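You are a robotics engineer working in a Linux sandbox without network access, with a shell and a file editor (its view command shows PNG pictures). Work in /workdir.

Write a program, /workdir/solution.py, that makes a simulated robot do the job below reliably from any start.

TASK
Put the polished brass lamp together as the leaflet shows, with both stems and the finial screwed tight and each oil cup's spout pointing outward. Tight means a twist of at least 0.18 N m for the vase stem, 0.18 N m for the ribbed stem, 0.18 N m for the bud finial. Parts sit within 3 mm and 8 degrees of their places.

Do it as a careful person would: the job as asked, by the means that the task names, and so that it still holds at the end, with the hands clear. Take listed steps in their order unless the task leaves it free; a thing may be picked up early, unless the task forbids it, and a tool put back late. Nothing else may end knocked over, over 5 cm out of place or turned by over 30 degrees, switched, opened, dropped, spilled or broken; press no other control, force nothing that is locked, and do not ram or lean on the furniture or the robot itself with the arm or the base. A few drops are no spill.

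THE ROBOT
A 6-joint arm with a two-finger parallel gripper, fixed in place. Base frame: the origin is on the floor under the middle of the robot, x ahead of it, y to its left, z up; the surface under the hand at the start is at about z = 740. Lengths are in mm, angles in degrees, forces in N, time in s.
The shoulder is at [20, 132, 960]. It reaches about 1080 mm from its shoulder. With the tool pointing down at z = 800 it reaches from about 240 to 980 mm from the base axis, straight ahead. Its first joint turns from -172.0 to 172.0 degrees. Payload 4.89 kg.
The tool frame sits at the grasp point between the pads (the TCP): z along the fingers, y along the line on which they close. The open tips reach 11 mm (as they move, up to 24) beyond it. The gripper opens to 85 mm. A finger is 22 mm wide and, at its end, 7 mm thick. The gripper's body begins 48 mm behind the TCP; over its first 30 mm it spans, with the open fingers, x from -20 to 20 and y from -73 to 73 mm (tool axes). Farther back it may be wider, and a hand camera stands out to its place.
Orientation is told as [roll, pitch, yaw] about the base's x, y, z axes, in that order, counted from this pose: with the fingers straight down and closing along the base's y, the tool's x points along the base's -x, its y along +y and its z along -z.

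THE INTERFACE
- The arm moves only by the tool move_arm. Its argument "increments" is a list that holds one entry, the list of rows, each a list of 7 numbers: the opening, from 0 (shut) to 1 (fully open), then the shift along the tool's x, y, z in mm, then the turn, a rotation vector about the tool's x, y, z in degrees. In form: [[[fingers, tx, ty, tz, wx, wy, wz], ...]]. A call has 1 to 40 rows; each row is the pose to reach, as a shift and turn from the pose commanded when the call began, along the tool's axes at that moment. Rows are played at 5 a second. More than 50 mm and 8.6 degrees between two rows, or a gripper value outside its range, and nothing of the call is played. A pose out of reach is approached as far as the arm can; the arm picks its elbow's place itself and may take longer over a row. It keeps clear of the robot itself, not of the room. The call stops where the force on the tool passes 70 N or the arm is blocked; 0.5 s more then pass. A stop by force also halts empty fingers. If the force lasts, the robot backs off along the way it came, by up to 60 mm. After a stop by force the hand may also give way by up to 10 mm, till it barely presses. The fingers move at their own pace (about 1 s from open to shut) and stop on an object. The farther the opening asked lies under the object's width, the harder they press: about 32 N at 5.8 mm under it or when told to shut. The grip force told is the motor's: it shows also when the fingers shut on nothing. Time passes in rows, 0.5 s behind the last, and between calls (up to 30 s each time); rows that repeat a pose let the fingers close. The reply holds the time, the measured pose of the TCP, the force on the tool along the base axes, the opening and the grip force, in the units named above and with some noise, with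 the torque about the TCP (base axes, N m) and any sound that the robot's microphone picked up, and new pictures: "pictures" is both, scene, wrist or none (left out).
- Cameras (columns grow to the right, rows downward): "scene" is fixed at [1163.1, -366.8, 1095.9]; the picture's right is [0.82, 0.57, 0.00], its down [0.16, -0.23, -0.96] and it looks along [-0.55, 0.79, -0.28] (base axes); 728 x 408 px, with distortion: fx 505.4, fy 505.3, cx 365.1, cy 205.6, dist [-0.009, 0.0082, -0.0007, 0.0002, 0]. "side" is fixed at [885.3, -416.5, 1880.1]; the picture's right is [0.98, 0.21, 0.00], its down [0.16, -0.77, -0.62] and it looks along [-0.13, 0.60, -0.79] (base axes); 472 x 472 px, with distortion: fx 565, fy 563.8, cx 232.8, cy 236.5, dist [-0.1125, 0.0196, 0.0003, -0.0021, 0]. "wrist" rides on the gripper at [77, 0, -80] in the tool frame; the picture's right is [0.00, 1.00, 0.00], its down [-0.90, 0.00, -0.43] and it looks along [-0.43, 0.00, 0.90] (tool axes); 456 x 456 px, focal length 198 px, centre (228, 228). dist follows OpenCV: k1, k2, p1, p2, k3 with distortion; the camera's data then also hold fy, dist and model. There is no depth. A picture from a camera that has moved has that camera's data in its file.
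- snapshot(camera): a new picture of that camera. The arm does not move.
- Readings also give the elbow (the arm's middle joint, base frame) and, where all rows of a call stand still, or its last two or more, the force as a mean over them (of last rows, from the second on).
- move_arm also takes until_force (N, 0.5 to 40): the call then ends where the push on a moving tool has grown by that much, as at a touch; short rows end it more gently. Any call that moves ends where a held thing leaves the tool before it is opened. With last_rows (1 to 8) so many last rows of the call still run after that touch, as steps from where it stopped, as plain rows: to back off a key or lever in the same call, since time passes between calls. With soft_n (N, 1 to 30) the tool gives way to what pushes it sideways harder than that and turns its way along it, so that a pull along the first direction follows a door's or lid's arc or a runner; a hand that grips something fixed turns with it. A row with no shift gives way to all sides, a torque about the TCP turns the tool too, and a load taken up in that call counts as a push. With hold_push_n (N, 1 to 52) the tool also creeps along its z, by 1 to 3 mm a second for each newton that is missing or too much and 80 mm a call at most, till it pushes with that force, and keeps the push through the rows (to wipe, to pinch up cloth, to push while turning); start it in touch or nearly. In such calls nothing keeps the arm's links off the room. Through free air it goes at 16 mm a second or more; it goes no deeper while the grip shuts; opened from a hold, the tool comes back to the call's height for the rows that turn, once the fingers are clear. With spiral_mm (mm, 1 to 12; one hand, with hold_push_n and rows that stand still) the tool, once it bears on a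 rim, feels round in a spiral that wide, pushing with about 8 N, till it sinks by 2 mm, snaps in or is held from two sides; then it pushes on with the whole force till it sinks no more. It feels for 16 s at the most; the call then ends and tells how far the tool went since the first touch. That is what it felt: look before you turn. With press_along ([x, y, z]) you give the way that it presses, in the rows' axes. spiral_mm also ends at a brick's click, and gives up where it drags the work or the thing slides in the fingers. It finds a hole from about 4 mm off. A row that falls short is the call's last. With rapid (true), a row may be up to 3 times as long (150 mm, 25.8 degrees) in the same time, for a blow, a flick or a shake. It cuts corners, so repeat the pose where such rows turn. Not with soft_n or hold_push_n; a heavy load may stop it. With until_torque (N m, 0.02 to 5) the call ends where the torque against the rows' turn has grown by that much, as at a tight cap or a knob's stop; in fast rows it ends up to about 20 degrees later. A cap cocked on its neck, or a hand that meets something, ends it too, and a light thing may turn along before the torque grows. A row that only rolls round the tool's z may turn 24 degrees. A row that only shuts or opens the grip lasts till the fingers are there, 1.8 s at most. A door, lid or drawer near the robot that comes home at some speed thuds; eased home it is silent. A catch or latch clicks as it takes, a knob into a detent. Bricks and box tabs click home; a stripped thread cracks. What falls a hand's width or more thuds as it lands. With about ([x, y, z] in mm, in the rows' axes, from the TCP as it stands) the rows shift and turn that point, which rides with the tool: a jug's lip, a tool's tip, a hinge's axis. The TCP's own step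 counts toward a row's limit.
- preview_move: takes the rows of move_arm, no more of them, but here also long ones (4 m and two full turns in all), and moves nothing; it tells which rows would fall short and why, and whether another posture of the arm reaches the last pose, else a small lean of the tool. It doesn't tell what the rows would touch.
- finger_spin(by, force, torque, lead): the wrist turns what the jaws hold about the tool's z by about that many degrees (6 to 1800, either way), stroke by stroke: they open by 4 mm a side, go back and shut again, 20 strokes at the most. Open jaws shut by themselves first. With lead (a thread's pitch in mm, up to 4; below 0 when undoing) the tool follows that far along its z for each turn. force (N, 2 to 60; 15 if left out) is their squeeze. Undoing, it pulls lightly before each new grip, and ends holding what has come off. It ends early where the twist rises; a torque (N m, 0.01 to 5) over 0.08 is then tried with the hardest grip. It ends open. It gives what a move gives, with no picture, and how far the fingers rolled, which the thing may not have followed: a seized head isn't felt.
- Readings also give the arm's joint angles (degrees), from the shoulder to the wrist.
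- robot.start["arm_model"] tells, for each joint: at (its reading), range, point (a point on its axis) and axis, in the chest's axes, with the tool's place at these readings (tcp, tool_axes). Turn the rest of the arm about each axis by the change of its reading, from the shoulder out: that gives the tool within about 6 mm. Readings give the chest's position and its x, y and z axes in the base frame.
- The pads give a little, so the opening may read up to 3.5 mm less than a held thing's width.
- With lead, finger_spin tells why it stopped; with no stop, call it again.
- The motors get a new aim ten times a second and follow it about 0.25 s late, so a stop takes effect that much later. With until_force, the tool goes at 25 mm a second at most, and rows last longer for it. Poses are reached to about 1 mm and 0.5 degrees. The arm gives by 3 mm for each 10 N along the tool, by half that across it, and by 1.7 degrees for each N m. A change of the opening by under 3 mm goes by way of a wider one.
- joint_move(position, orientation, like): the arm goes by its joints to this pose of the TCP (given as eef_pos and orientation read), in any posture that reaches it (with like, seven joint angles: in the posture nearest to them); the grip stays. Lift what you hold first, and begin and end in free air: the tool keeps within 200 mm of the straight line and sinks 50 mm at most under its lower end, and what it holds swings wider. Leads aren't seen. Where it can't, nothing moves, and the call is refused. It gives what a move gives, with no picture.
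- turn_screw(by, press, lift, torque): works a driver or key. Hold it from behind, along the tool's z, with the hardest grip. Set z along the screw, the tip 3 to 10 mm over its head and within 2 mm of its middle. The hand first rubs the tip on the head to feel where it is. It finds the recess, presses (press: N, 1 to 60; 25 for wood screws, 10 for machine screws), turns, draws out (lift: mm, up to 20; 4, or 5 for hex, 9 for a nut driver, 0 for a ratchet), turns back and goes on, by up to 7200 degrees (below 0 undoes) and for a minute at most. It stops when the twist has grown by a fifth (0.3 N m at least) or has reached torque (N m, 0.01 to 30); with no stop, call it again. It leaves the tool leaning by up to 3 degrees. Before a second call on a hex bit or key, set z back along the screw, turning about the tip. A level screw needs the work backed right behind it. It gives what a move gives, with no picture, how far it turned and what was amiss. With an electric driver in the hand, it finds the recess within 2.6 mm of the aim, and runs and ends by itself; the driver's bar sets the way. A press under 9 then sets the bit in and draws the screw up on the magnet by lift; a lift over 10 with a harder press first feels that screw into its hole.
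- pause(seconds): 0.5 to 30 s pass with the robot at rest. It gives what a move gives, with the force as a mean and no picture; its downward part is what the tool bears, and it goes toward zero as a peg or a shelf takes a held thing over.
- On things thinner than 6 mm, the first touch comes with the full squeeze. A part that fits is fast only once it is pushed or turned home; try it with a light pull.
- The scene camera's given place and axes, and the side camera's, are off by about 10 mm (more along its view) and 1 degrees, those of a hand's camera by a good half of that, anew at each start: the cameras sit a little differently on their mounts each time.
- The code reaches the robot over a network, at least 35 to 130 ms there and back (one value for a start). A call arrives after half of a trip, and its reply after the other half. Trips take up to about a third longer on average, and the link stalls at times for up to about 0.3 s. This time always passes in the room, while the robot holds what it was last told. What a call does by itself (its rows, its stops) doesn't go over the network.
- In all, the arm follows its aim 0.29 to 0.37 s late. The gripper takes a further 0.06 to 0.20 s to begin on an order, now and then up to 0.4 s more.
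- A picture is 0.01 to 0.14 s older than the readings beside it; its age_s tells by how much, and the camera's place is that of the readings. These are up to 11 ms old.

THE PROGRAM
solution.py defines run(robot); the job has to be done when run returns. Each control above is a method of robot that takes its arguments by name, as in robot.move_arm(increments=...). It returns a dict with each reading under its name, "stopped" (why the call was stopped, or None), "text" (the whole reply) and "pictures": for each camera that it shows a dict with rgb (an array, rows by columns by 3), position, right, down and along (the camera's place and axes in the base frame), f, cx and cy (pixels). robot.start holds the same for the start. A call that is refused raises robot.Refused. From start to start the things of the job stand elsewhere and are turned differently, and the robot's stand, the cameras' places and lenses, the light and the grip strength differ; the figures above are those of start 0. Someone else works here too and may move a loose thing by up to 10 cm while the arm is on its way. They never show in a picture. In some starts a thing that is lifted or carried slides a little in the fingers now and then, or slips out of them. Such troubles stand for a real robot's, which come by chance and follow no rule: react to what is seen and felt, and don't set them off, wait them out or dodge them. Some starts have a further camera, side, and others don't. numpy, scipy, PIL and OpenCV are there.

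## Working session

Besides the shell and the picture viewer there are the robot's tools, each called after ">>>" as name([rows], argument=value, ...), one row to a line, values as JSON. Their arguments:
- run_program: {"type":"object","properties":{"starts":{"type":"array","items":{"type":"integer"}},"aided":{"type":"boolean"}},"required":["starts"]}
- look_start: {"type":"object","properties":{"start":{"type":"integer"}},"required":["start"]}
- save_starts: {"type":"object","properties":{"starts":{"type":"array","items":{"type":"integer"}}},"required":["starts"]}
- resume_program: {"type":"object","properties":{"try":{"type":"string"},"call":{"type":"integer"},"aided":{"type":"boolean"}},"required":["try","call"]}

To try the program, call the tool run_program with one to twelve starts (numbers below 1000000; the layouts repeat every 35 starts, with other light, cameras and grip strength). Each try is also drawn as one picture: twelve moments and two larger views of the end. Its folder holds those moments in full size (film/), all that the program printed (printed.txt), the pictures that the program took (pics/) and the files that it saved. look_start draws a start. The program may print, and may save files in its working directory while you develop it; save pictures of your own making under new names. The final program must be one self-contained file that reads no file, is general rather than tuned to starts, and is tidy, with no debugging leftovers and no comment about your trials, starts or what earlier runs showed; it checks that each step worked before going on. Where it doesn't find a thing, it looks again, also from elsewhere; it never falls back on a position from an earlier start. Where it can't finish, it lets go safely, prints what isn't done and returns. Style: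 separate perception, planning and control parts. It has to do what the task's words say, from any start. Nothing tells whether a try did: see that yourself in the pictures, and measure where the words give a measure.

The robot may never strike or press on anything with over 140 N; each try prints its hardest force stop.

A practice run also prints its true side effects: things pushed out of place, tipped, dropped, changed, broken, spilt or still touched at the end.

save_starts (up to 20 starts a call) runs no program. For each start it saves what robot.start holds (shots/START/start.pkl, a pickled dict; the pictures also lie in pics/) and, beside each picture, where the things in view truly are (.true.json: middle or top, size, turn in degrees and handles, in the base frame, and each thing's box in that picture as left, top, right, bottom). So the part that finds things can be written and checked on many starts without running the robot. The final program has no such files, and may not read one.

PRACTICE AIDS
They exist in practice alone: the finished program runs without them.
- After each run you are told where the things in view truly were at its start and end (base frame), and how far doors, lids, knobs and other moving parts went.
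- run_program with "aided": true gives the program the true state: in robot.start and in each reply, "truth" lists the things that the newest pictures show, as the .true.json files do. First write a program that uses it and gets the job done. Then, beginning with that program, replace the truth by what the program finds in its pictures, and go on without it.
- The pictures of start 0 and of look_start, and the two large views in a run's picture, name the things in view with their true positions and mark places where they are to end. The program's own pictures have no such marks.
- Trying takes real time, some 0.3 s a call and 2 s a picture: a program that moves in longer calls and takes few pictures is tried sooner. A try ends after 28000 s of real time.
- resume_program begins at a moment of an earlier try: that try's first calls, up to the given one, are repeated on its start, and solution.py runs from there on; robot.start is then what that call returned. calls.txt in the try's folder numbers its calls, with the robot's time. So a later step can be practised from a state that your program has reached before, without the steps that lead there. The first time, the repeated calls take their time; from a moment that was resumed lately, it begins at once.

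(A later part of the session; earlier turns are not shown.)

```bash
cd /workdir && cat src/10_perception.py
```

```text
# ======================================================================================
# Perception
# ======================================================================================

def disc(radius):
    return cv2.getStructuringElement(cv2.MORPH_ELLIPSE, (2 * radius + 1, 2 * radius + 1))


def grown(mask, radius):
    return cv2.dilate(mask.astype(np.uint8), disc(radius)) > 0


def sample(image, pixels):
    pixels = pixels.astype(np.float32)
    return cv2.remap(image, pixels[..., 0], pixels[..., 1], cv2.INTER_LINEAR,
                     borderMode=cv2.BORDER_REPLICATE)


class View:
    """A picture of the hand camera. mount corrects the camera's stated place and axes."""

    def __init__(self, picture, hand, opening, mount):
        self.hand, self.opening = hand, opening
        left, _, right = np.linalg.svd(np.array([picture[k] for k in ("right", "down", "along")]).T)
        self.stated = Pose(np.array(picture["position"], float), left @ right)
        self.focal = picture["f"]
        self.centre = np.array([picture["cx"], picture["cy"]]) - 0.5
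        self.image = picture["rgb"].astype(np.float32)
        self.size = np.array(self.image.shape[1::-1])
        red, green, blue = np.moveaxis(cv2.GaussianBlur(self.image, (0, 0), 0.6), -1, 0)
        self.yellow = (red + green - 2 * blue) / (red + green + 2 * blue + 16)
        self.brass = np.maximum(np.clip((self.yellow - 0.12) / 0.3, 0, 1),
                                np.clip((red - 190) / 40, 0, 1))
        self.cloth = ((green - red) / (green + red + 20) > 0.06) & (self.yellow < 0.12)
        self.set_mount(mount)

    def set_mount(self, mount):
        self.camera = self.stated.then(Pose(mount[:3], rotation(mount[3:])))
        hand = self.silhouette([self.hand.apply(piece) for piece in hand_pieces(self.opening)])
        self.blind = grown(hand, 3 if mount.any() else 16)

    def depth(self, points):
        return (points - self.camera.p) @ self.camera.R[:, 2]

    def project(self, points):
        local = (points - self.camera.p) @ self.camera.R
        return local[..., :2] / np.maximum(local[..., 2:], 5.0) * self.focal + self.centre

    def on_level(self, pixels, z):
        """Where the rays through these pixels meet the level z (far away if they don't)."""
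        rays = np.concatenate([(pixels - self.centre) / self.focal,
                               np.ones_like(pixels[..., :1])], -1) @ self.camera.R.T
        return self.camera.p + rays * (z - self.camera.p[2]) / np.minimum(rays[..., 2:], -1e-2)

    def lookup(self, mask, pixels, border=0):
        """The mask's values at these pixels, False outside the picture."""
        inside = ((pixels > border) & (pixels < self.size - 1 - border)).all(-1)
        index = np.where(inside[..., None], np.round(pixels), 0).astype(int)
        return inside & mask[index[..., 1], index[..., 0]]

    def scale(self, point):
        """Millimetres per pixel at that point."""
        return max(self.depth(point), 5.0) / self.focal

    def slant(self, point):
        """The angle from the vertical under which that point is seen."""
        return np.degrees(np.arccos(unit(self.camera.p - point)[2]))

    def silhouette(self, pieces, zoom=1):
        mask = np.zeros(self.size[::-1] * zoom, np.uint8)
        for piece in pieces:
            hull = cv2.convexHull(np.clip(self.project(piece), -4e3, 4e3).astype(np.float32))
            cv2.fillConvexPoly(mask, np.round(hull * zoom * 16).astype(np.int32), 1, shift=4)
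        return mask > 0

    def cover(self, parts, margin):
        """The pixels that these parts take up."""
        return grown(self.silhouette([piece for part in parts if self.depth(part.pose.p) > 20
                                      for piece in part.pieces()]), margin)

    def outline(self, pieces):
        """Points on the rim of the pieces' silhouette, and its outward normals in the picture."""
        points, normals = [], []
        for piece in pieces:
            pixels = self.project(piece)
            start = cv2.convexHull(pixels.astype(np.float32), returnPoints=False)[:, 0]
            end = np.roll(start, -1)
            side = pixels[end] - pixels[start]
            length = np.hypot(*side.T) + 1e-9
            run = np.r_[0, np.cumsum(length)]
            marks = np.arange(0.75, min(run[-1], 3000), 1.5)
            k = np.searchsorted(run, marks) - 1
            share = ((marks - run[k]) / length[k])[:, None]
            points.append(piece[start[k]] * (1 - share) + piece[end[k]] * share)
            normals.append(np.c_[side[k, 1], -side[k, 0]] / length[k, None])
        points, normals = np.concatenate(points), np.concatenate(normals)
        beyond = np.round((self.project(points) + 0.55 * normals) * 3).astype(int)
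        inside = ((beyond >= 0) & (beyond < self.size * 3)).all(1)
        inside[inside] = ~self.silhouette(pieces, 3)[beyond[inside, 1], beyond[inside, 0]]
        return points[inside], normals[inside]

    def edge_offsets(self, pixels, normals, reach):
        """How far along each normal brass ends, in pixels, and whether such an edge was found."""
        steps = np.arange(-reach - 3, reach + 3.01, 0.25)
        probes = pixels[:, None] + normals[:, None] * steps[:, None]
        rows = np.arange(len(pixels))[:, None]
        total = np.cumsum(sample(self.brass, probes), 1)
        drop = (2 * total[:, 12:-12] - total[:, :-24] - total[:, 24:]) / 12
        coarse = np.argmax(drop - 0.1 * np.abs(steps[12:-12]) / reach, 1)[:, None]
        colours = sample(self.image, probes)
        slope = np.pad(np.linalg.norm(colours[:, 4:] - colours[:, :-4], axis=2), ((0, 0), (2, 2)))
        near = np.arange(-7, 6)
        peak = np.argmax(slope[rows, coarse + 12 + near] * np.exp(-((near + 1) / 6.8) ** 2), 1)
        around = coarse + 12 + near[peak][:, None] + np.arange(-4, 5)
        weight = slope[rows, around]
        weight = np.maximum(weight - 0.5 * weight.max(1, keepdims=True), 0) + 1e-9
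        return (weight * steps[around]).sum(1) / weight.sum(1), drop[rows, coarse][:, 0] > 0.45


def edge_terms(view, pieces, hidden, pivot, reach):
    """Offsets between the model's outline and the picture's edges, and their gradients.

    The gradients are for a shift (mm) and a turn (degrees) of the model about the pivot,
    and for the same of the camera on its mount. Also gives the count of points tried.
    """
    points, normals = view.outline(pieces)
    pixels = view.project(points)
    clear = view.lookup(~hidden, pixels, 4) & view.lookup(~hidden, pixels + 3 * normals)
    if not clear.any():
        return np.zeros(0), np.zeros((0, 12)), 0
    points, normals, pixels = points[clear], normals[clear], pixels[clear]
    offsets, found = view.edge_offsets(pixels, normals, reach)
    local = (points - view.camera.p) @ view.camera.R
    slope = np.c_[normals, -(normals * local[:, :2]).sum(1) / local[:, 2]]
    slope *= view.focal / local[:, 2:]
    shift = slope @ view.camera.R.T
    gradient = np.c_[shift, np.radians(np.cross(points - pivot, shift)),
                     -slope, -np.radians(np.cross(local, slope))]
    return offsets[found], gradient[found], len(points)


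class Fit(NamedTuple):
    pose: Pose
    support: float   # the share of the visible outline that lies on an edge
    count: int       # the points of the outline that were visible
    mount: np.ndarray


def freedom_of(part):
    """As columns, the expected spread of the shifts and turns that are open to the part."""
    if not part.tipped:
        return np.diag([30, 30, 0, 0, 0, 40 if part.kind.period else 0])
    axis = part.pose.R[:, 2]
    roll, pitch = (40 if part.kind.period else 0) * axis, 6 * heading(bearing(axis) + 90)
    turns = np.array([40 * UP, roll, pitch])
    return np.block([[np.diag([30, 30, 0]), np.zeros((3, 3))], [np.zeros((3, 3)), turns.T]])


def fit_outline(part, views, others=(), reaches=(10, 5, 3, 2, 2), mount=None):
    """Moves the part's model until its outline lies on the edges in the views.

    With a mount given, that is fitted too.
    """
    freedom = freedom_of(part)
    basis = np.zeros((12, freedom.shape[1] + 6))
    basis[:6, :-6] = freedom
    if mount is not None:
        basis[6:, -6:] = np.diag([6, 6, 6, 0.7, 0.7, 0.7])
    hidden = [view.blind | view.cover(others, 2) for view in views]
    pose, moved = part.pose, np.zeros(basis.shape[1])
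    for reach in (*reaches, None):
        model = Part(part.kind, pose)
        terms = [edge_terms(view, model.pieces(), mask, model.middle(), reach or 2)
                 for view, mask in zip(views, hidden)]
        if reach is None:
            count = sum(term[2] for term in terms)
            close = sum(np.sum(np.abs(term[0]) < max(1.4, 1.2 / view.scale(model.middle())))
                        for term, view in zip(terms, views))
            return Fit(pose, close / max(count, 1), count, mount)
        offsets = np.concatenate([term[0] for term in terms])
        gradient = np.concatenate([term[1] for term in terms]) @ basis
        weighted = gradient / (1 + (offsets[:, None] / max(0.5, reach / 2.5)) ** 2)
        step = np.linalg.solve(weighted.T @ gradient + np.eye(len(moved)),
                               weighted.T @ offsets - moved)
        moved += step
        change = basis @ step
        turn = rotation(change[3:6])
        pose = Pose(model.middle() + change[:3] + turn @ (pose.p - model.middle()), turn @ pose.R)
        if part.tipped:
            pose = Part.resting(part.kind, Part(part.kind, pose).middle(), pose.R).pose
        if mount is not None:
            mount = mount + change[6:]
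            for view in views:
                view.set_mount(mount)


class TableMap:
    """Where the green table top is, and where the leaflet stands on it."""
    CELL, SPAN = 5.0, 1400.0

    def __init__(self):
        axis = np.arange(-self.SPAN, self.SPAN + 1, self.CELL)
        self.cells = np.stack([*np.meshgrid(axis, axis), np.full((len(axis),) * 2, TABLE)], -1)
        self.cloth = np.zeros(self.cells.shape[:2], bool)
        self.inset = np.zeros(self.cells.shape[:2], np.float32)
        self.leaflet = None

    def add(self, view):
        near = (view.depth(self.cells) > 50) & (flat_distance(self.cells, view.camera.p) < 900)
        cloth = (view.cloth & ~view.blind).astype(np.uint8)
        cloth = cv2.morphologyEx(cloth, cv2.MORPH_OPEN, disc(2)) > 0
        self.cloth |= near & view.lookup(cloth, view.project(self.cells))

    def top(self):
        """The largest stretch of cloth."""
        labels, _ = ndimage.label(self.cloth)
        return self.cloth & (labels == np.argmax(np.bincount(labels[self.cloth], minlength=2)))

    def finish(self):
        top = self.top()
        if top.sum() * self.CELL ** 2 < 1e5:
            raise Setback("the table was not seen")
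        area = np.zeros(top.shape, np.uint8)
        cv2.fillConvexPoly(area, cv2.convexHull(cv2.findNonZero(top.astype(np.uint8))), 1)
        self.inset = cv2.distanceTransform(area, cv2.DIST_L2, 5) * self.CELL
        self.leaflet = self.find_leaflet(top.astype(np.float32))

    def find_leaflet(self, top):
        """The leaflet's lower edge is a straight notch of its width in the cloth."""
        half, middle = int(Leaflet.HALF_WIDTH / self.CELL), (len(top) - 1) / 2
        notch = np.zeros((2 * half + 21, 17), np.float32)
        notch[10:-10, 4:8] = 1 / notch[10:-10, 4:8].size
        notch[10:-10, 9:] = -2 / notch[10:-10, 9:].size
        notch[:8, 9:14] = notch[-8:, 9:14] = 0.5 / 40
        best, outward = (0.0, None), bearing(self.cells[top > 0].mean(0))
        for yaw in outward + np.arange(-70, 70.1, 1.5):
            turn = cv2.getRotationMatrix2D((middle, middle), yaw, 1)
            turned = cv2.warpAffine(top, turn, top.shape)
            _, score, _, (column, row) = cv2.minMaxLoc(cv2.filter2D(turned, -1, notch))
            if score > best[0]:
                best = score, Pose.upright(rotation(UP * yaw) @ self.cells[row, column], yaw)
        if best[0] < 1.25:
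            raise Setback("the leaflet was not found")
        return Leaflet(best[1])

    def edge_distance(self, points):
        """How far inside the table's edge these points are."""
        index = np.clip(np.round((points[..., :2] + self.SPAN) / self.CELL), 0, len(self.inset) - 1)
        return self.inset[index[..., 1].astype(int), index[..., 0].astype(int)]

    def backdrop(self, view):
        """The pixels whose rays end on the open table."""
        pixels = np.stack(np.meshgrid(*map(np.arange, view.size)), -1).astype(float)
        ground = view.on_level(pixels, TABLE)
        return ((self.edge_distance(ground) > 10) & (flat_distance(ground, view.camera.p) < 700)
                & ~view.silhouette([self.leaflet.corners(10)]))


class Blob(NamedTuple):
    view: View
    mask: np.ndarray
    usable: np.ndarray  # the pixels in which a new part could show
    place: np.ndarray
    whole: bool


def centroid(mask):
    moments = cv2.moments(mask.view(np.uint8), True)
    return np.array([moments["m10"], moments["m01"]]) / max(moments["m00"], 1)


def halves(mask):
    """The mask cut in two across its longest extent, in case it shows two parts that touch."""
    pixels = np.argwhere(mask)
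    offsets = pixels - pixels.mean(0)
    first = np.zeros_like(mask)
    first[tuple(pixels[offsets @ np.linalg.eigh(offsets.T @ offsets)[1][:, 1] > 0].T)] = True
    return first, mask & ~first


def find_blobs(view, table, known, margin=5, split=False):
    """Patches of brass on the table that the known parts do not explain."""
    usable = table.backdrop(view) & ~view.blind & ~view.cover(known, margin)
    edge = ~ndimage.binary_erosion(usable, iterations=2)
    labels, _ = ndimage.label((view.brass > 0.5) & usable, np.ones((3, 3)))
    blobs = []
    for label in np.flatnonzero(np.bincount(labels.ravel())[1:] >= 25) + 1:
        patch = ndimage.binary_fill_holes(labels == label)
        for mask in (patch, *(halves(patch) if split else ())):
            place = view.on_level(centroid(mask), TABLE + 14)
            area = mask.sum() * view.scale(place) ** 2
            if area > 200 and np.percentile(view.yellow[mask], 90) > 0.36:
                blobs.append(Blob(view, mask, usable & (mask | ~patch), place,
                                  (mask & edge).sum() < 0.03 * mask.sum()))
    return blobs


def overlap(first, second):
    return np.count_nonzero(first & second) / max(np.count_nonzero(first | second), 1)


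def centred_on(part, blob):
    """The part slid over the table until what shows of it has the blob's centroid."""
    for _ in range(1 if blob.whole else 3):
        shape = blob.view.silhouette(part.pieces()) & (blob.whole | blob.usable)
        if shape.any():
            centroids = np.array([centroid(blob.mask), centroid(shape)])
            wanted, found = blob.view.on_level(centroids, part.middle()[2])
            part = Part(part.kind, part.pose.shifted(wanted - found))
    return part


def attitudes(kind, tilt):
    """A spread of the axes that a part can have when it rests with this tilt."""
    directions = np.arange(0.0, 360.0, 20.0) if tilt % 180 else [0.0]
    count = 1 if not kind.period else 6 if tilt % 180 else 12
    rolls = np.arange(count) * kind.period / count
    return [rotation(UP * direction) @ rotation([0, tilt, 0]) @ rotation(UP * roll)
            for direction in directions for roll in rolls]


def match_blob(kind, blob, tilt=0):
    """The pose in which a part of this kind and tilt best fills the blob, or None if it can't."""
    def shape(part):
        return blob.view.silhouette(part.pieces()) & blob.usable

    choices = attitudes(kind, tilt)
    part = centred_on(Part.resting(kind, blob.place, choices[0]), blob)
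    if not 0.5 < shape(part).sum() / blob.mask.sum() < 2.0:
        return None
    parts = [centred_on(Part.resting(kind, part.middle(), axes), blob) for axes in choices]
    fillings = [overlap(shape(part), blob.mask) for part in parts]
    return parts[np.argmax(fillings)] if max(fillings) > (0.6 if tilt else 0.45) else None


def agreement(part, views, others=()):
    """How well the part's silhouette matches the brass around it, over all views that show it."""
    scores, weights, middle = [], [], part.middle()
    for view in views:
        if view.depth(middle) < 40 or not view.lookup(~view.blind, view.project(middle), 5):
            continue
        scale = view.scale(middle)
        shape = view.silhouette(part.pieces())
        window = grown(shape, int(np.clip(8 / scale, 3, 14))) & ~view.blind & ~view.cover(others, 1)
        if (shape & window).sum() > 0.4 * shape.sum():
            scores.append(overlap(shape & window, (view.brass > 0.5) & window))
            weights.append(1 / scale)
    return np.average(scores, weights=weights) if scores else 0.0


def guess_parts(view, table, wanted, known, fallen=True, split=False):
    """For each near blob in the view, the parts of the wanted kinds that it might be."""
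    guesses = [match_blob(kind, blob, tilt) for blob in find_blobs(view, table, known, split=split)
               if view.scale(blob.place) < 1.8 for kind in dict.fromkeys(wanted)
               for tilt in (0, *(kind.rests if fallen else ()))]
    return [Part(part.kind, fit_outline(part, [view], known, reaches=(4, 2, 2)).pose)
            for part in guesses if part is not None]


def choose_parts(guesses, views, wanted, known):
    """The guesses that agree best with the views, no more of a kind than are wanted."""
    parts, wanted = [], list(wanted)
    scores = [agreement(part, views, known) - 0.03 * part.tipped for part in guesses]
    for k in np.argsort(scores)[::-1]:
        part = guesses[k]
        apart = all(part.distance_to(other) > 0.6 * (part.kind.radius + other.kind.radius)
                    for other in parts)
        if scores[k] > 0.6 and apart and part.kind in wanted:
            wanted.remove(part.kind)
            parts.append(part)
    return parts


def fit_mount(place, views):
    """The correction of the camera's mount, from views of the foot or the drip plate at place."""
    fits = []
    for kind in (FOOT, PLATE):
        for view in views:
            view.set_mount(np.zeros(6))
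        fits.append(fit_outline(Part(kind, Pose.upright(place)), views, mount=np.zeros(6),
                                reaches=(24, 16, 10, 6, 3, 2, 2, 2)))
    best = max(fits, key=lambda fit: fit.support)
    if best.support < 0.7:
        raise Setback("the hand camera could not be calibrated")
    return best
```

```bash
cd /workdir && cat src/20_planning.py
```

```text
# ======================================================================================
# Planning
# ======================================================================================

SHOULDER = np.array([60.0, 0.0, 960.0])
UPPER_ARM, FOREARM, SIDE_STEP, WRIST, TOOL = 425.0, 392.0, 134.0, 100.0, 242.0
ROLL_LIMIT = 168.0
LEAST_BEND = 14.0       # of the elbow, to keep off the stretched arm
LAMP_SPANS = 445.0, 830.0   # how near to and far from the first joint the lamp can be built
JAW_ROOM = 13.0         # how much wider than a part the fingers open
HOVER = 14.0            # the gap kept over what is approached


# ---- the arm ----

def arm_axes(place, axis):
    """The wrist point from the shoulder, the arm plane's normal, and the fifth joint's axis."""
    wrist = place - TOOL * axis - SHOULDER
    span = np.maximum(np.linalg.norm(wrist[..., :2], axis=-1), SIDE_STEP)
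    normal = heading(bearing(wrist) - np.degrees(np.arcsin(SIDE_STEP / span)) + 90)
    return wrist, normal, unit(np.cross(axis, normal))


def tool_pose(place, axis, roll):
    """The pose with the fingers along axis and the last joint at roll."""
    inward = -arm_axes(place, axis)[2]
    roll = np.radians(roll)[..., None]
    x = inward * np.cos(roll) + np.cross(axis, inward) * np.sin(roll)
    return Pose(place, np.stack([x, np.cross(axis, x), np.broadcast_to(axis, x.shape)], -1))


def overhead(angle, span, roll):
    """The hand high over the table, at this bearing and distance from the shoulder."""
    return tool_pose(SHOULDER + heading(angle) * span + UP * 150, -UP, np.array(roll))


def roll_of(pose):
    x, axis = pose.R[..., 0], pose.R[..., 2]
    inward = -arm_axes(pose.p, axis)[2]
    return np.degrees(np.arctan2((x * np.cross(axis, inward)).sum(-1), (x * inward).sum(-1)))


class Posture(NamedTuple):
    balls: np.ndarray   # centres of balls that enclose the arm's links
    bend: np.ndarray    # of the elbow
    ahead: np.ndarray   # how far the elbow is ahead of the shoulder


def posture(pose):
    wrist, normal, outward = arm_axes(pose.p, pose.R[..., 2])
    knee = wrist - WRIST * outward
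    end = knee - SIDE_STEP * normal
    span = np.linalg.norm(end, axis=-1, keepdims=True)
    cosine = (span ** 2 - UPPER_ARM ** 2 - FOREARM ** 2) / (2 * UPPER_ARM * FOREARM)
    along = np.minimum((span ** 2 + UPPER_ARM ** 2 - FOREARM ** 2) / (2 * span), UPPER_ARM)
    elbow = (end * along + np.cross(end, normal) * np.sqrt(UPPER_ARM ** 2 - along ** 2)) / span
    balls = [wrist, (wrist + knee) / 2, knee, (knee + end) / 2]
    balls += [end + (elbow - end) * share for share in np.linspace(0, 1, 8)]
    bend = np.degrees(np.arccos(np.clip(cosine[..., 0], -1, 1)))
    return Posture(np.stack(balls, -2) + SHOULDER, bend, (elbow * np.cross(normal, UP)).sum(-1))


def reachable(pose, slack=0.0):
    """Whether the arm gets there without stretching, folding up, or leaning back on its stand."""
    _, bend, ahead = posture(pose)
    stand = np.interp(bearing(pose.p - SHOULDER), (45, 60, 95, 120), (-150, -95, -95, -35))
    return ((bend > LEAST_BEND - slack) & (bend < 150 + slack) & (ahead > stand - 2 * slack)
            & (np.abs(roll_of(pose)) < ROLL_LIMIT + slack))


def hand_balls(opening):
    """Balls (x, y, z, radius) in the tool frame: those of the fingertips, and the others."""
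    gap, tip = opening / 2, tip_reach(opening)
    pads = [(x, side * (gap + 4), tip - back, 4.5)
            for side in (-1, 1) for x in (-7.5, 0, 7.5) for back in (4, 12, 20)]
    body = [(x, side * (gap + out), tip - back, radius) for side in (-1, 1) for x in (-5, 5)
            for out, back, radius in ((7, 30, 9), (14, 46, 14))]
    body += [(0, y, -68, 23) for y in (-54, -27, 0, 27, 54)]
    body += [(0, y, -100, 36) for y in (-28, 28)] + [(0, 0, z, 45) for z in (-140, -190)]
    body += [(84, 0, -94, 25), (50, 0, -115, 22)]
    return np.array(pads, float), np.array(body, float)


def tip_height(pose, opening):
    """The height of the fingers' lowest corner over the table."""
    return (pose.p[..., 2] + pose.R[..., 2, 2] * tip_reach(opening) - 11 * np.abs(pose.R[..., 2, 0])
            - TABLE)


# ---- obstacles and routes ----

class Room:
    """The obstacles for one move: parts as upright cylinders, the leaflet and the table.

    unknown is the height up to which the table may bear parts that have not been found yet.
    """

    def __init__(self, parts, leaflet, unknown=0.0):
        floor = [(0, 0, 1e4, -1e4, TABLE + unknown if unknown else 0)]
        bodies = [part.kind.cylinders(part.pose) for part in parts]
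        self.cylinders = np.concatenate([floor, *bodies])
        self.leaflet = leaflet

    def gaps(self, middle, radius, bottom, top):
        """How far beside, and how far over or under, each obstacle these cylinders are."""
        beside = flat_distance(middle[..., None, :], self.cylinders) - self.cylinders[:, 2]
        return beside - radius[..., None], np.maximum(bottom[..., None] - self.cylinders[:, 4],
                                                      self.cylinders[:, 3] - top[..., None])

    def distance(self, points):
        beside, above = self.gaps(points, np.zeros(1), points[..., 2], points[..., 2])
        gap = (np.hypot(np.maximum(beside, 0), np.maximum(above, 0))
               + np.minimum(np.maximum(beside, above), 0)).min(-1)
        return gap if self.leaflet is None else np.minimum(gap, self.leaflet.distance(points))

    def clearance(self, pose, opening, load=None):
        """The least gap between the room and the robot with its load, for each pose."""
        pads, body = hand_balls(opening)
        links = posture(pose).balls
        centres = np.concatenate([pose.apply(body[:, :3]), links], -2)
        radii = np.r_[body[:, 3], np.full(links.shape[-2], 54.0)]
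        gaps = [np.minimum(self.distance(centres), centres[..., 2] - TABLE + 6) - radii,
                self.distance(pose.apply(pads[:, :3])) - pads[:, 3]]
        if load is not None:
            cylinders = load.kind.cylinders(pose.then(load.pose))
            x, y, radius, bottom, top = np.moveaxis(cylinders, -1, 0)
            middle = np.stack([x, y, top], -1)
            gaps += [np.maximum(*self.gaps(middle, radius, bottom, top)).min(-1),
                     self.leaflet.distance(middle) - 0.87 * radius, bottom - TABLE + 4]
        return np.concatenate(gaps, -1).min(-1)

    def overhang(self, pose, load):
        """Whether the load is over one of the parts, or nearly so."""
        middle = pose.then(load.pose).p
        beside = flat_distance(middle[..., None, :], self.cylinders[1:]) - self.cylinders[1:, 2]
        return (beside < load.kind.radius + 25).any(-1)


def blended(start, goal, places, shares):
    """Poses at these places, with the lean and the last joint's roll part of the way to goal's."""
    first, last = roll_of(start), roll_of(goal)
    return tool_pose(places, unit(start.R[:, 2] + (goal.R[:, 2] - start.R[:, 2]) * shares[:, None]),
                     first + (last - first) * shares)


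def between(start, goal, step, turn_step):
    """Poses on the straight way to goal; the last joint turns the way that stays in its range."""
    first, last = roll_of(start), roll_of(goal)
    turn = Rotation.from_matrix(goal.R @ start.R.T).as_rotvec(degrees=True)
    lean = np.degrees(np.linalg.norm(goal.R[:, 2] - start.R[:, 2]))
    swing = abs(wrap(bearing(goal.p - SHOULDER) - bearing(start.p - SHOULDER)))
    count = int(max(np.linalg.norm(goal.p - start.p) / step, np.linalg.norm(turn) / turn_step,
                    np.hypot(abs(last - first) + 1.2 * swing, lean) / turn_step)) + 1
    share = np.arange(1, count + 1)[:, None] / count
    direct = Pose(start.p + (goal.p - start.p) * share, rotation(turn * share) @ start.R)
    rolls = np.r_[first, roll_of(direct)]
    if np.abs(np.diff(rolls)).max() < 30 and np.abs(rolls).max() < ROLL_LIMIT + 4:
        return direct
    return blended(start, goal, direct.p, share[:, 0])


class Route:
    """The search for a free way from start to goal, on a lattice of poses round them.

    A load is carried low, and round other things rather than over them.
    """
    SPACING = 40.0

    def __init__(self, room, start, goal, opening, load=None):
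        self.room, self.start, self.goal, self.opening, self.load = room, start, goal, opening, load
        self.ends = room.clearance(stacked([start, goal]), opening, load)
        self.lowest, self.highest = sorted([start.p[2], goal.p[2]])

    def free(self, poses, margin, slack):
        """Whether the poses keep the margin; near the two ends, their own gaps will do."""
        needed = np.minimum(self.ends[0] + 0.15 * flat_distance(poses.p, self.start.p),
                            self.ends[1] + 0.15 * flat_distance(poses.p, self.goal.p)) - 1.0
        free = reachable(poses, slack)
        free[free] = (self.room.clearance(poses.at(free), self.opening, self.load)
                      >= np.minimum(needed, margin)[free])
        return free

    def toll(self, poses):
        """The cost of each millimetre of the way at these poses."""
        if self.load is None:
            return np.ones(len(poses.p))
        return 1 + (poses.p[:, 2] - self.lowest) / 50 + 2.0 * self.room.overhang(poses, self.load)

    def passable(self, start, goal, margin, budget=np.inf):
        leg = between(start, goal, 8.0, 4.0)
        return (self.toll(leg).mean() * np.linalg.norm(goal.p - start.p) <= budget
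                and self.free(leg, margin, 7.0).all())

    def lattice(self):
        """The lattice's poses and indices, and the numbers of start and goal among them."""
        span = (self.goal.p - self.start.p) * [1, 1, 0] + 1e-6
        count = int(np.linalg.norm(span) / self.SPACING) + 1
        along = unit(span) * self.SPACING
        levels = np.r_[self.lowest + np.array([20, 45, 80, 125, 180, 250]),
                       self.highest + np.array([35, 80, 150])]
        ends = np.array([self.start.p[2], self.goal.p[2] + 1e-6])
        levels = np.sort(np.r_[ends, levels[np.abs(levels[:, None] - ends).min(1) > 10]])
        i, j, k = combinations(np.arange(-5, count + 6), np.arange(-6, 7), np.arange(len(levels)))
        share = np.clip(i / count, 0, 1)
        places = (self.start.p + span * share[:, None] + along * (i - share * count)[:, None]
                  + np.cross(UP, along) * j[:, None])
        places[:, 2] = levels[k]
        first, last = (np.argmax((i == step) & (j == 0) & (levels[k] == level))
                       for step, level in zip((0, count), ends))
        return blended(self.start, self.goal, places, share), np.c_[i, j, k], first, last

    def search(self, margin):
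        """Waypoints that keep this margin, or None."""
        poses, indices, first, last = self.lattice()
        free = self.free(poses, margin, 4.0)
        free[[first, last]] = True
        a, b = cKDTree(indices).query_pairs(1.8, output_type="ndarray").T
        a, b = a[free[a] & free[b]], b[free[a] & free[b]]
        toll = self.toll(poses)
        costs = (np.linalg.norm(poses.p[a] - poses.p[b], axis=1) + 1) * (toll[a] + toll[b]) / 2
        for _ in range(150):
            graph = sparse.csr_matrix((costs, (a, b)), shape=(len(free),) * 2)
            to_goal, following = dijkstra(graph, False, last, return_predecessors=True)
            if to_goal[first] > 1e8:
                return None
            path = [first]
            while path[-1] != last:
                path.append(following[path[-1]])
            blocked = [step for step in zip(path, path[1:])
                       if not self.passable(*map(poses.at, step), margin)]
            if not blocked:
                return self.straightened([poses.at(node) for node in path], to_goal[path], margin)
            for step in blocked:
                costs[(a == min(step)) & (b == max(step))] = 1e9
        return None

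    def straightened(self, path, to_goal, margin):
        """The path with every short cut taken that is free and costs hardly more."""
        way, here = [], 0
        while here < len(path) - 1:
            budgets = 1.05 * (to_goal[here] - to_goal)
            here = next((there for there in range(len(path) - 1, here + 1, -1)
                         if self.passable(path[here], path[there], margin, budgets[there])),
                        here + 1)
            way.append(path[here])
        return way

    def waypoints(self):
        if self.load is None and self.passable(self.start, self.goal, 14.0):
            return [self.goal]
        way = self.search(12.0) or self.search(5.0)
        if way is None:
            raise Setback("no free way for the hand")
        return way


def plan_withdrawal(room, hand, opening, load):
    """The nearest pose, up or back along the fingers, at which the hand is clear; or None."""
    best = None
    for direction in (UP, -hand.R[:, 2]):
        poses = stacked([hand.shifted(direction * length) for length in range(0, 201, 4)])
        poses = poses.at(slice(max(np.cumprod(reachable(poses, 7.0)).sum(), 1)))
        gaps = room.clearance(poses, opening, load)
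        tips = room.distance(poses.p + hand.R[:, 2] * tip_reach(opening))
        end = np.argmax(np.minimum(np.minimum(gaps, tips), 12))
        narrowing = max(min(gaps[0], 5) - gaps[:end + 1].min() - 4, 0)
        score = 0.1 * min(gaps[end], tips[end], 12) - narrowing
        if best is None or score > best[0] + 0.01:
            best = score, poses.at(end) if end else None
    return best[1]


def plan_view(room, hand, lens, target, radius, distance, slant=0.0, roll=None, side=None):
    """A pose from which the hand camera sees the disc about target, unhidden by the fingers.

    lens is a view taken with the hand open. distance and slant (from the vertical) are wishes,
    as are the last joint's roll and the bearing, seen from the target, of the camera's side.
    """
    outward = bearing(target - SHOULDER)
    mounted = lens.hand.inverse().then(lens.camera)
    wanted_roll = roll_of(hand) if roll is None else roll
    wanted_side = outward + 180 if side is None else side
    stretch, lean, around, tilt, rolls = combinations(
        (1, 1.25, 1.55, 1.9), slant + np.array([0, 10, 22, 36]),
        wanted_side + np.arange(0, 360, 45), (0, 22, 45),
        np.r_[np.clip(wanted_roll, -160, 160), np.arange(-160, 161, 40)])
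    cost = (45 * (stretch - 1) + 1.2 * (lean - slant) + 0.25 * tilt
            + (0.04 if roll is None else 0.4) * np.abs(rolls - wanted_roll)
            + (0.01 if side is None else 0.3) * np.abs(wrap(around - wanted_side)))
    eye = target + (distance * stretch)[:, None] * inclined(around, lean)
    axis = inclined(outward, 180 - tilt)
    poses = tool_pose(eye, axis, rolls)
    poses = tool_pose(eye - poses.R @ mounted.p, axis, rolls)
    cameras = poses.then(mounted)
    rim = target + heading(np.arange(0, 360, 30)) * (radius + 6)
    local = (rim - cameras.p[:, None]) @ cameras.R
    pixels = local[..., :2] / np.maximum(local[..., 2:], 1) * lens.focal + lens.centre
    usable = (lens.lookup(~lens.blind, pixels, 8).all(1) & reachable(poses)
              & (tip_height(poses, OPEN) > 25))
    order = np.flatnonzero(usable)[np.argsort(cost[usable], kind="stable")]
    for batch in np.array_split(order, len(order) // 100 + 1):
        for opening in (OPEN, 30.0):
            batch = batch[room.clearance(poses.at(batch), opening) > 12] if len(batch) else batch
        if len(batch):
            return poses.at(batch[0])
    raise Setback("no free pose to look from")


# ---- grasps ----

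class Grasp(NamedTuple):
    pose: Pose
    approach: np.ndarray    # from the grasp to where the fingers are clear of the part
    width: float
    setting: np.ndarray     # the hand's axes to set the part down, but for any turn about z
    gap: float = 0.0


def leaning(tilt, direction):
    """The hand's axes with the tool's x toward direction, and the fingers leaning that way."""
    axis, x = inclined(direction, 180 - tilt), inclined(direction, 90 - tilt)
    return np.stack([x, np.cross(axis, x), axis], -1)


def grasp_pose(part, tilt, direction):
    """The hand on an upright part, with its waist in the middle of the pads' width.

    The pads' lowest corner is at the kind's tip height.
    """
    kind, axes = part.kind, leaning(tilt, direction)
    sine, cosine = np.sin(np.radians(tilt)), np.cos(np.radians(tilt))
    tip = min(kind.tip, kind.waist - 9) if tilt and kind.waist > 10 else kind.tip
    rise = kind.waist - tip
    behind = -rise * sine / cosine
    ahead = min(rise * cosine / max(sine, 1e-6), 22 / cosine + behind)
    corner = part.pose.p + UP * tip - heading(direction) * (behind + ahead) / 2
    return Pose(corner + 11 * axes[..., 0] - axes[..., 2] * tip_reach(kind.width), axes)


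def from_above(part):
    """The shift of the hand from a grasp to over the part."""
    top = part.pose.apply(part.kind.points)[:, 2].max()
    return UP * (top - part.middle()[2] + part.kind.waist - part.kind.tip + HOVER)


def plain_grasp(part, direction):
    pose = grasp_pose(part, 0, direction)
    return Grasp(pose, from_above(part), part.kind.width, pose.R)


def rate_grasps(room, poses, approach, width):
    """The gap that each grasp keeps on its way in; negative where it can't be made."""
    gap = np.minimum.reduce([room.clearance(poses.shifted(approach * share), width + JAW_ROOM)
                             for share in (0, 0.33, 0.67, 1)])
    return np.where(reachable(poses) & reachable(poses.shifted(approach).raised(25), 3), gap, -1.0)


def best_grasp(room, part, poses, widths, settings, costs, sideways=True):
    """The best of these grasps, coming from above or else along the fingers; or None."""
    widths = np.broadcast_to(widths, costs.shape)
    approaches = [np.broadcast_to(from_above(part), poses.p.shape),
                  -poses.R[..., 2] * (part.kind.radius + 2 * HOVER + 10)][:1 + sideways]
    gaps = np.array([rate_grasps(room, poses, approach, widths.max()) for approach in approaches])
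    scores = np.minimum(gaps, 14) - costs + 0.1 * np.minimum(posture(poses).bend, 30)
    scores[1:] -= 3
    way, k = np.unravel_index(np.argmax(np.where(gaps > 3.5, scores, -1e3)), gaps.shape)
    if gaps[way, k] <= 3.5:
        return None
    return Grasp(poses.at(k), approaches[way][k], widths[k], settings[k], gaps[way, k])


def plan_upright_grasp(room, part, hand, places=()):
    """A grasp from straight above, if possible one that lets the part get to a place; or None."""
    if part.tipped:
        return None
    if part.kind is CUP:
        turns = np.arange(-24.0, 24.1, 4.0)
        poses = grasp_pose(part, 0, part.pose.yaw + turns)
        seated = [reachable(place.then(part.pose.inverse()).then(poses), -2) for place in places]
        costs = 0.3 * np.abs(turns) - 50 * np.any(seated, axis=0)
    else:
        poses = grasp_pose(part, 0, np.arange(0.0, 360.0, 10.0))
        costs = 0.01 * np.abs(roll_of(poses) - roll_of(hand)) + 0.02 * np.abs(roll_of(poses))
    return best_grasp(room, part, poses, part.kind.width, poses.R, costs, sideways=False)


def plan_leaning_grasp(room, part):
    """A grasp good enough to set an upright part down elsewhere; or None."""
    directions = np.arange(0.0, 360.0, 4.0)
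    tilts = [tilt for tilt in (0, 20, 28, 34, 39, 44, 49, 54, 62, 70)
             if part.kind.height < 50 or not 0 < tilt < 34]
    poses = Pose(*map(np.concatenate, zip(*(grasp_pose(part, tilt, directions) for tilt in tilts))))
    tilts, directions = combinations(tilts, directions)
    costs = 0.12 * tilts
    if part.kind is CUP:
        costs += 0.5 * np.maximum(np.abs(wrap(directions - part.pose.yaw, 180)) - 35, 0)
    return best_grasp(room, part, poses, part.kind.width, poses.R, costs)


def pinching(point, axes, depth, aside, width):
    """The hand with the point that deep between its pads, and that far off their middle."""
    reach = depth - tip_reach(np.minimum(width, OPEN))
    return Pose(point + axes[..., 0] * aside[..., None] + axes[..., 2] * reach[..., None], axes)


def awkwardness(tilt):
    return 0.15 * np.maximum(np.abs(tilt - 18) - 35, 0)


def plan_righting_grasp(room, part, must_right=False):
    """A grasp across a part that lies on its side; or None.

    The hand then swings about the line on which the fingers close, until the part is upright.
    Where there is no room for that, the part is only taken elsewhere.
    """
    kind = part.kind
    side, skew, tilt, depth, aside = combinations(
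        (0, 180), (0, -25, 25, -50, 50), np.arange(-40, 76, 5), (5, 9), (-4, 0, 4))
    direction = bearing(part.pose.R[:, 2]) + side + skew
    axes = leaning(tilt, direction)
    across = (part.pose.apply(kind.points[::3]) - part.middle()) @ axes[..., 1].T
    widths = np.where((kind is CUP) | (skew != 0), np.ptp(across, axis=0), kind.width)
    centre = (across.max(0) + across.min(0)) / 2 * (skew == 0)
    poses = pinching(part.middle() + axes[..., 1] * centre[:, None], axes, depth, aside, widths)
    swung = tilt + np.where(side, -part.pose.tilt, part.pose.tilt)
    final = np.clip(swung, -33, 68)
    standing = pinching(UP * (TABLE + kind.waist), leaning(final, direction), depth, aside, widths)
    fall = np.maximum(1.5 - tip_height(standing, widths), 0)
    rights = (skew == 0) & (np.abs(final - swung) < 13) & (fall < (7 if kind.height < 20 else 1))
    outcome = np.where(rights, fall + awkwardness(final) + np.abs(final - swung),
                       40 + 0.3 * np.abs(skew))
    costs = outcome + awkwardness(tilt) + 0.4 * np.abs(aside) + 0.5 * (9 - depth)
    usable = ((tip_height(poses, widths) > 1.5) & (widths < OPEN - JAW_ROOM) & reachable(poses)
              & (rights | (not must_right)))
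    settings = leaning(np.where(rights, final, tilt), direction)
    for group in (usable & (skew == 0), usable & (skew != 0)):
        grasp = group.any() and best_grasp(room, part, poses.at(group), widths[group],
                                           settings[group], costs[group])
        if grasp:
            return grasp
    return None


def plan_turning_grasp(room, part, must_right=False):
    """A grasp on the foot of a cup that lies on its rim, to swing it onto its side; or None."""
    turn, tilt = combinations(np.arange(0.0, 360.0, 10.0), np.arange(-25, 56, 5))
    direction = part.pose.yaw + turn
    poses = pinching(part.pose.p - UP * 2, leaning(tilt, direction), np.array(6.5), np.array(0.0),
                     CUP_FOOT)
    poses = poses.raised(np.maximum(CUP.height - 13 - tip_height(poses, CUP_FOOT), 0)[:, None])
    final = np.where(tilt < 17, np.minimum(tilt + 95, 66), np.maximum(tilt - 95, -33))
    turns = np.abs(final - tilt) >= 80
    costs = np.where(turns, 0.03 * np.abs(wrap(turn + 180 * (tilt > 17))), 40) + 0.1 * np.abs(tilt)
    group = turns | (not must_right)
    settings = leaning(np.where(turns, final, tilt), direction)
    return best_grasp(room, part, poses.at(group), CUP_FOOT, settings[group], costs[group])


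def plan_any_grasp(room, part, must_right=False):
    if not part.tipped:
        return plan_leaning_grasp(room, part)
    if part.pose.tilt > 150:
        return plan_turning_grasp(room, part, must_right)
    return plan_righting_grasp(room, part, must_right)


# ---- places ----

def lamp_before(kind, site):
    """Stand-ins for the lamp as it will be when a part of this kind is fetched."""
    stage = ORDER.index(kind) + (4 if kind is CUP else 0)
    parts = [Part(other, Pose.upright(site, 0, other.seat))
             for other in ORDER[:stage] if other is not CUP]
    if CUP in ORDER[:stage]:
        parts += [Part(CUP, Pose.upright(site + heading(angle) * PEG_CIRCLE, 0, CUP.seat))
                  for angle in np.arange(0.0, 360.0, 30.0)]
    return parts


def lamp_site(foot):
    """Where the lamp is built: where its foot stands, unless some of it would be out of reach."""
    offset = (foot.pose.p - SHOULDER) * [1, 1, 0]
    span = np.linalg.norm(offset)
    excess = span - np.clip(span, *LAMP_SPANS)
    return foot.pose.p - unit(offset) * excess if abs(excess) > 5 else foot.pose.p


def is_handy(part, others, site, leaflet, hand):
    """Whether the part can be taken from straight above when its turn comes."""
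    later = [other for other in others if ORDER.index(other.kind) >= ORDER.index(part.kind)]
    room = Room(later + lamp_before(part.kind, site), leaflet)
    return (flat_distance(part.pose.p, site) > FOOT.radius + part.kind.radius + 12
            and plan_upright_grasp(room, part, hand) is not None)


def free_spots(table, room, part, loose, site):
    """Spots of the table with room for the part, the near and roomy ones first."""
    size = max(part.kind.radius, 0.6 * part.kind.height)
    spots = table.cells[::5, ::5].reshape(-1, 3)
    span = flat_distance(spots, SHOULDER)
    spots = spots[(span > 400) & (span < 850) & (table.edge_distance(spots) > size + 70)
                  & (table.leaflet.distance(spots) > size + 60)
                  & (flat_distance(spots, site) > size + 170)]
    gaps = np.minimum.reduce([room.distance(spots + UP * 8) - size]
                             + [flat_distance(spots, other.middle()) - 120
                                for other in loose if other.tipped])
    costs = flat_distance(spots, part.pose.p) + 4 * np.maximum(55 - gaps, 0) + 1e4 * (gaps < 25)
    return spots[np.argsort(costs)[:300]]


def plan_parking(table, load, grasp, hand, loose, lamp):
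    """The pose of the hand that sets its load down at the nearest free and handy spot.

    A cup that is held from above is also turned so that the last joint has room both ways.
    """
    kind, held, site = load.kind, hand.then(load.pose), lamp_site(lamp[0])
    room = Room(loose + lamp, table.leaflet)
    unwind = roll_of(hand) if kind is CUP and held.tilt < 5 and hand.tilt > 175 else 0.0
    for spot in free_spots(table, room, Part(kind, held), loose, site):
        swing = bearing(spot - SHOULDER) - bearing(held.p - SHOULDER)
        turns = swing + unwind + np.array([0, -20, 20, -50, 50, -90, 90, -135, 135, 180])
        parts = [Part.resting(kind, spot, rotation(UP * turn) @ grasp.setting @ load.pose.R)
                 for turn in turns]
        poses = stacked([part.pose.then(load.pose.inverse()) for part in parts])
        poses = poses.raised(max(1.5 - tip_height(poses.at(0), grasp.width), 0))
        for k in np.flatnonzero(rate_grasps(room, poses, from_above(parts[0]), grasp.width) > 8):
            if (plan_any_grasp(room, parts[k], must_right=True) if parts[k].tipped
                    else is_handy(parts[k], loose, site, table.leaflet, poses.at(k))):
                return poses.at(k)
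    raise Setback(f"no free spot for the {kind.name}")


def lamp_places(kind, lamp):
    """The poses in the lamp that a part of this kind may take."""
    site, first = lamp[0].pose.p, 0.0
    ring = next((part.pose for part in lamp if part.kind is RING), None)
    if kind is CUP:
        pegs = [Pose.upright(ring.p + heading(yaw) * PEG_CIRCLE, yaw, CUP.seat)
                for yaw in ring.yaw + np.arange(0.0, 360.0, 72.0)]
        pegs = [peg for peg in pegs if all(flat_distance(peg.p, part.pose.p) > 20 for part in lamp)]
        return sorted(pegs, key=lambda peg: -flat_distance(peg.p, SHOULDER))
    if kind is RING:
        first = bearing(arm_axes(site, -UP)[2]) + 180
    elif kind is BOWL:
        first = ring.yaw + BOWL_TURN
    return [Pose.upright(site, first + yaw, kind.seat)
            for yaw in np.arange(0.0, 360.0, kind.period or 10.0)]


def plan_seating(room, load, hand, targets):
    """Of the load's target poses, the one that suits the arm best, and the hand's pose there."""
    poses = stacked([target.then(load.pose.inverse()) for target in targets])
    over = poses.raised(load.kind.entry - load.kind.seat + HOVER)
    gap = np.where(reachable(poses) & reachable(over, 3),
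                   room.clearance(over, load.kind.width + JAW_ROOM), -1)
    rolling = np.abs(roll_of(poses) - roll_of(hand))
    best = np.argmax(np.minimum(gap, 8) - 0.005 * rolling - 1e3 * (gap < 0))
    if gap[best] < 0:
        raise Setback(f"the place of the {load.kind.name} is out of reach")
    return targets[best], poses.at(best)
```

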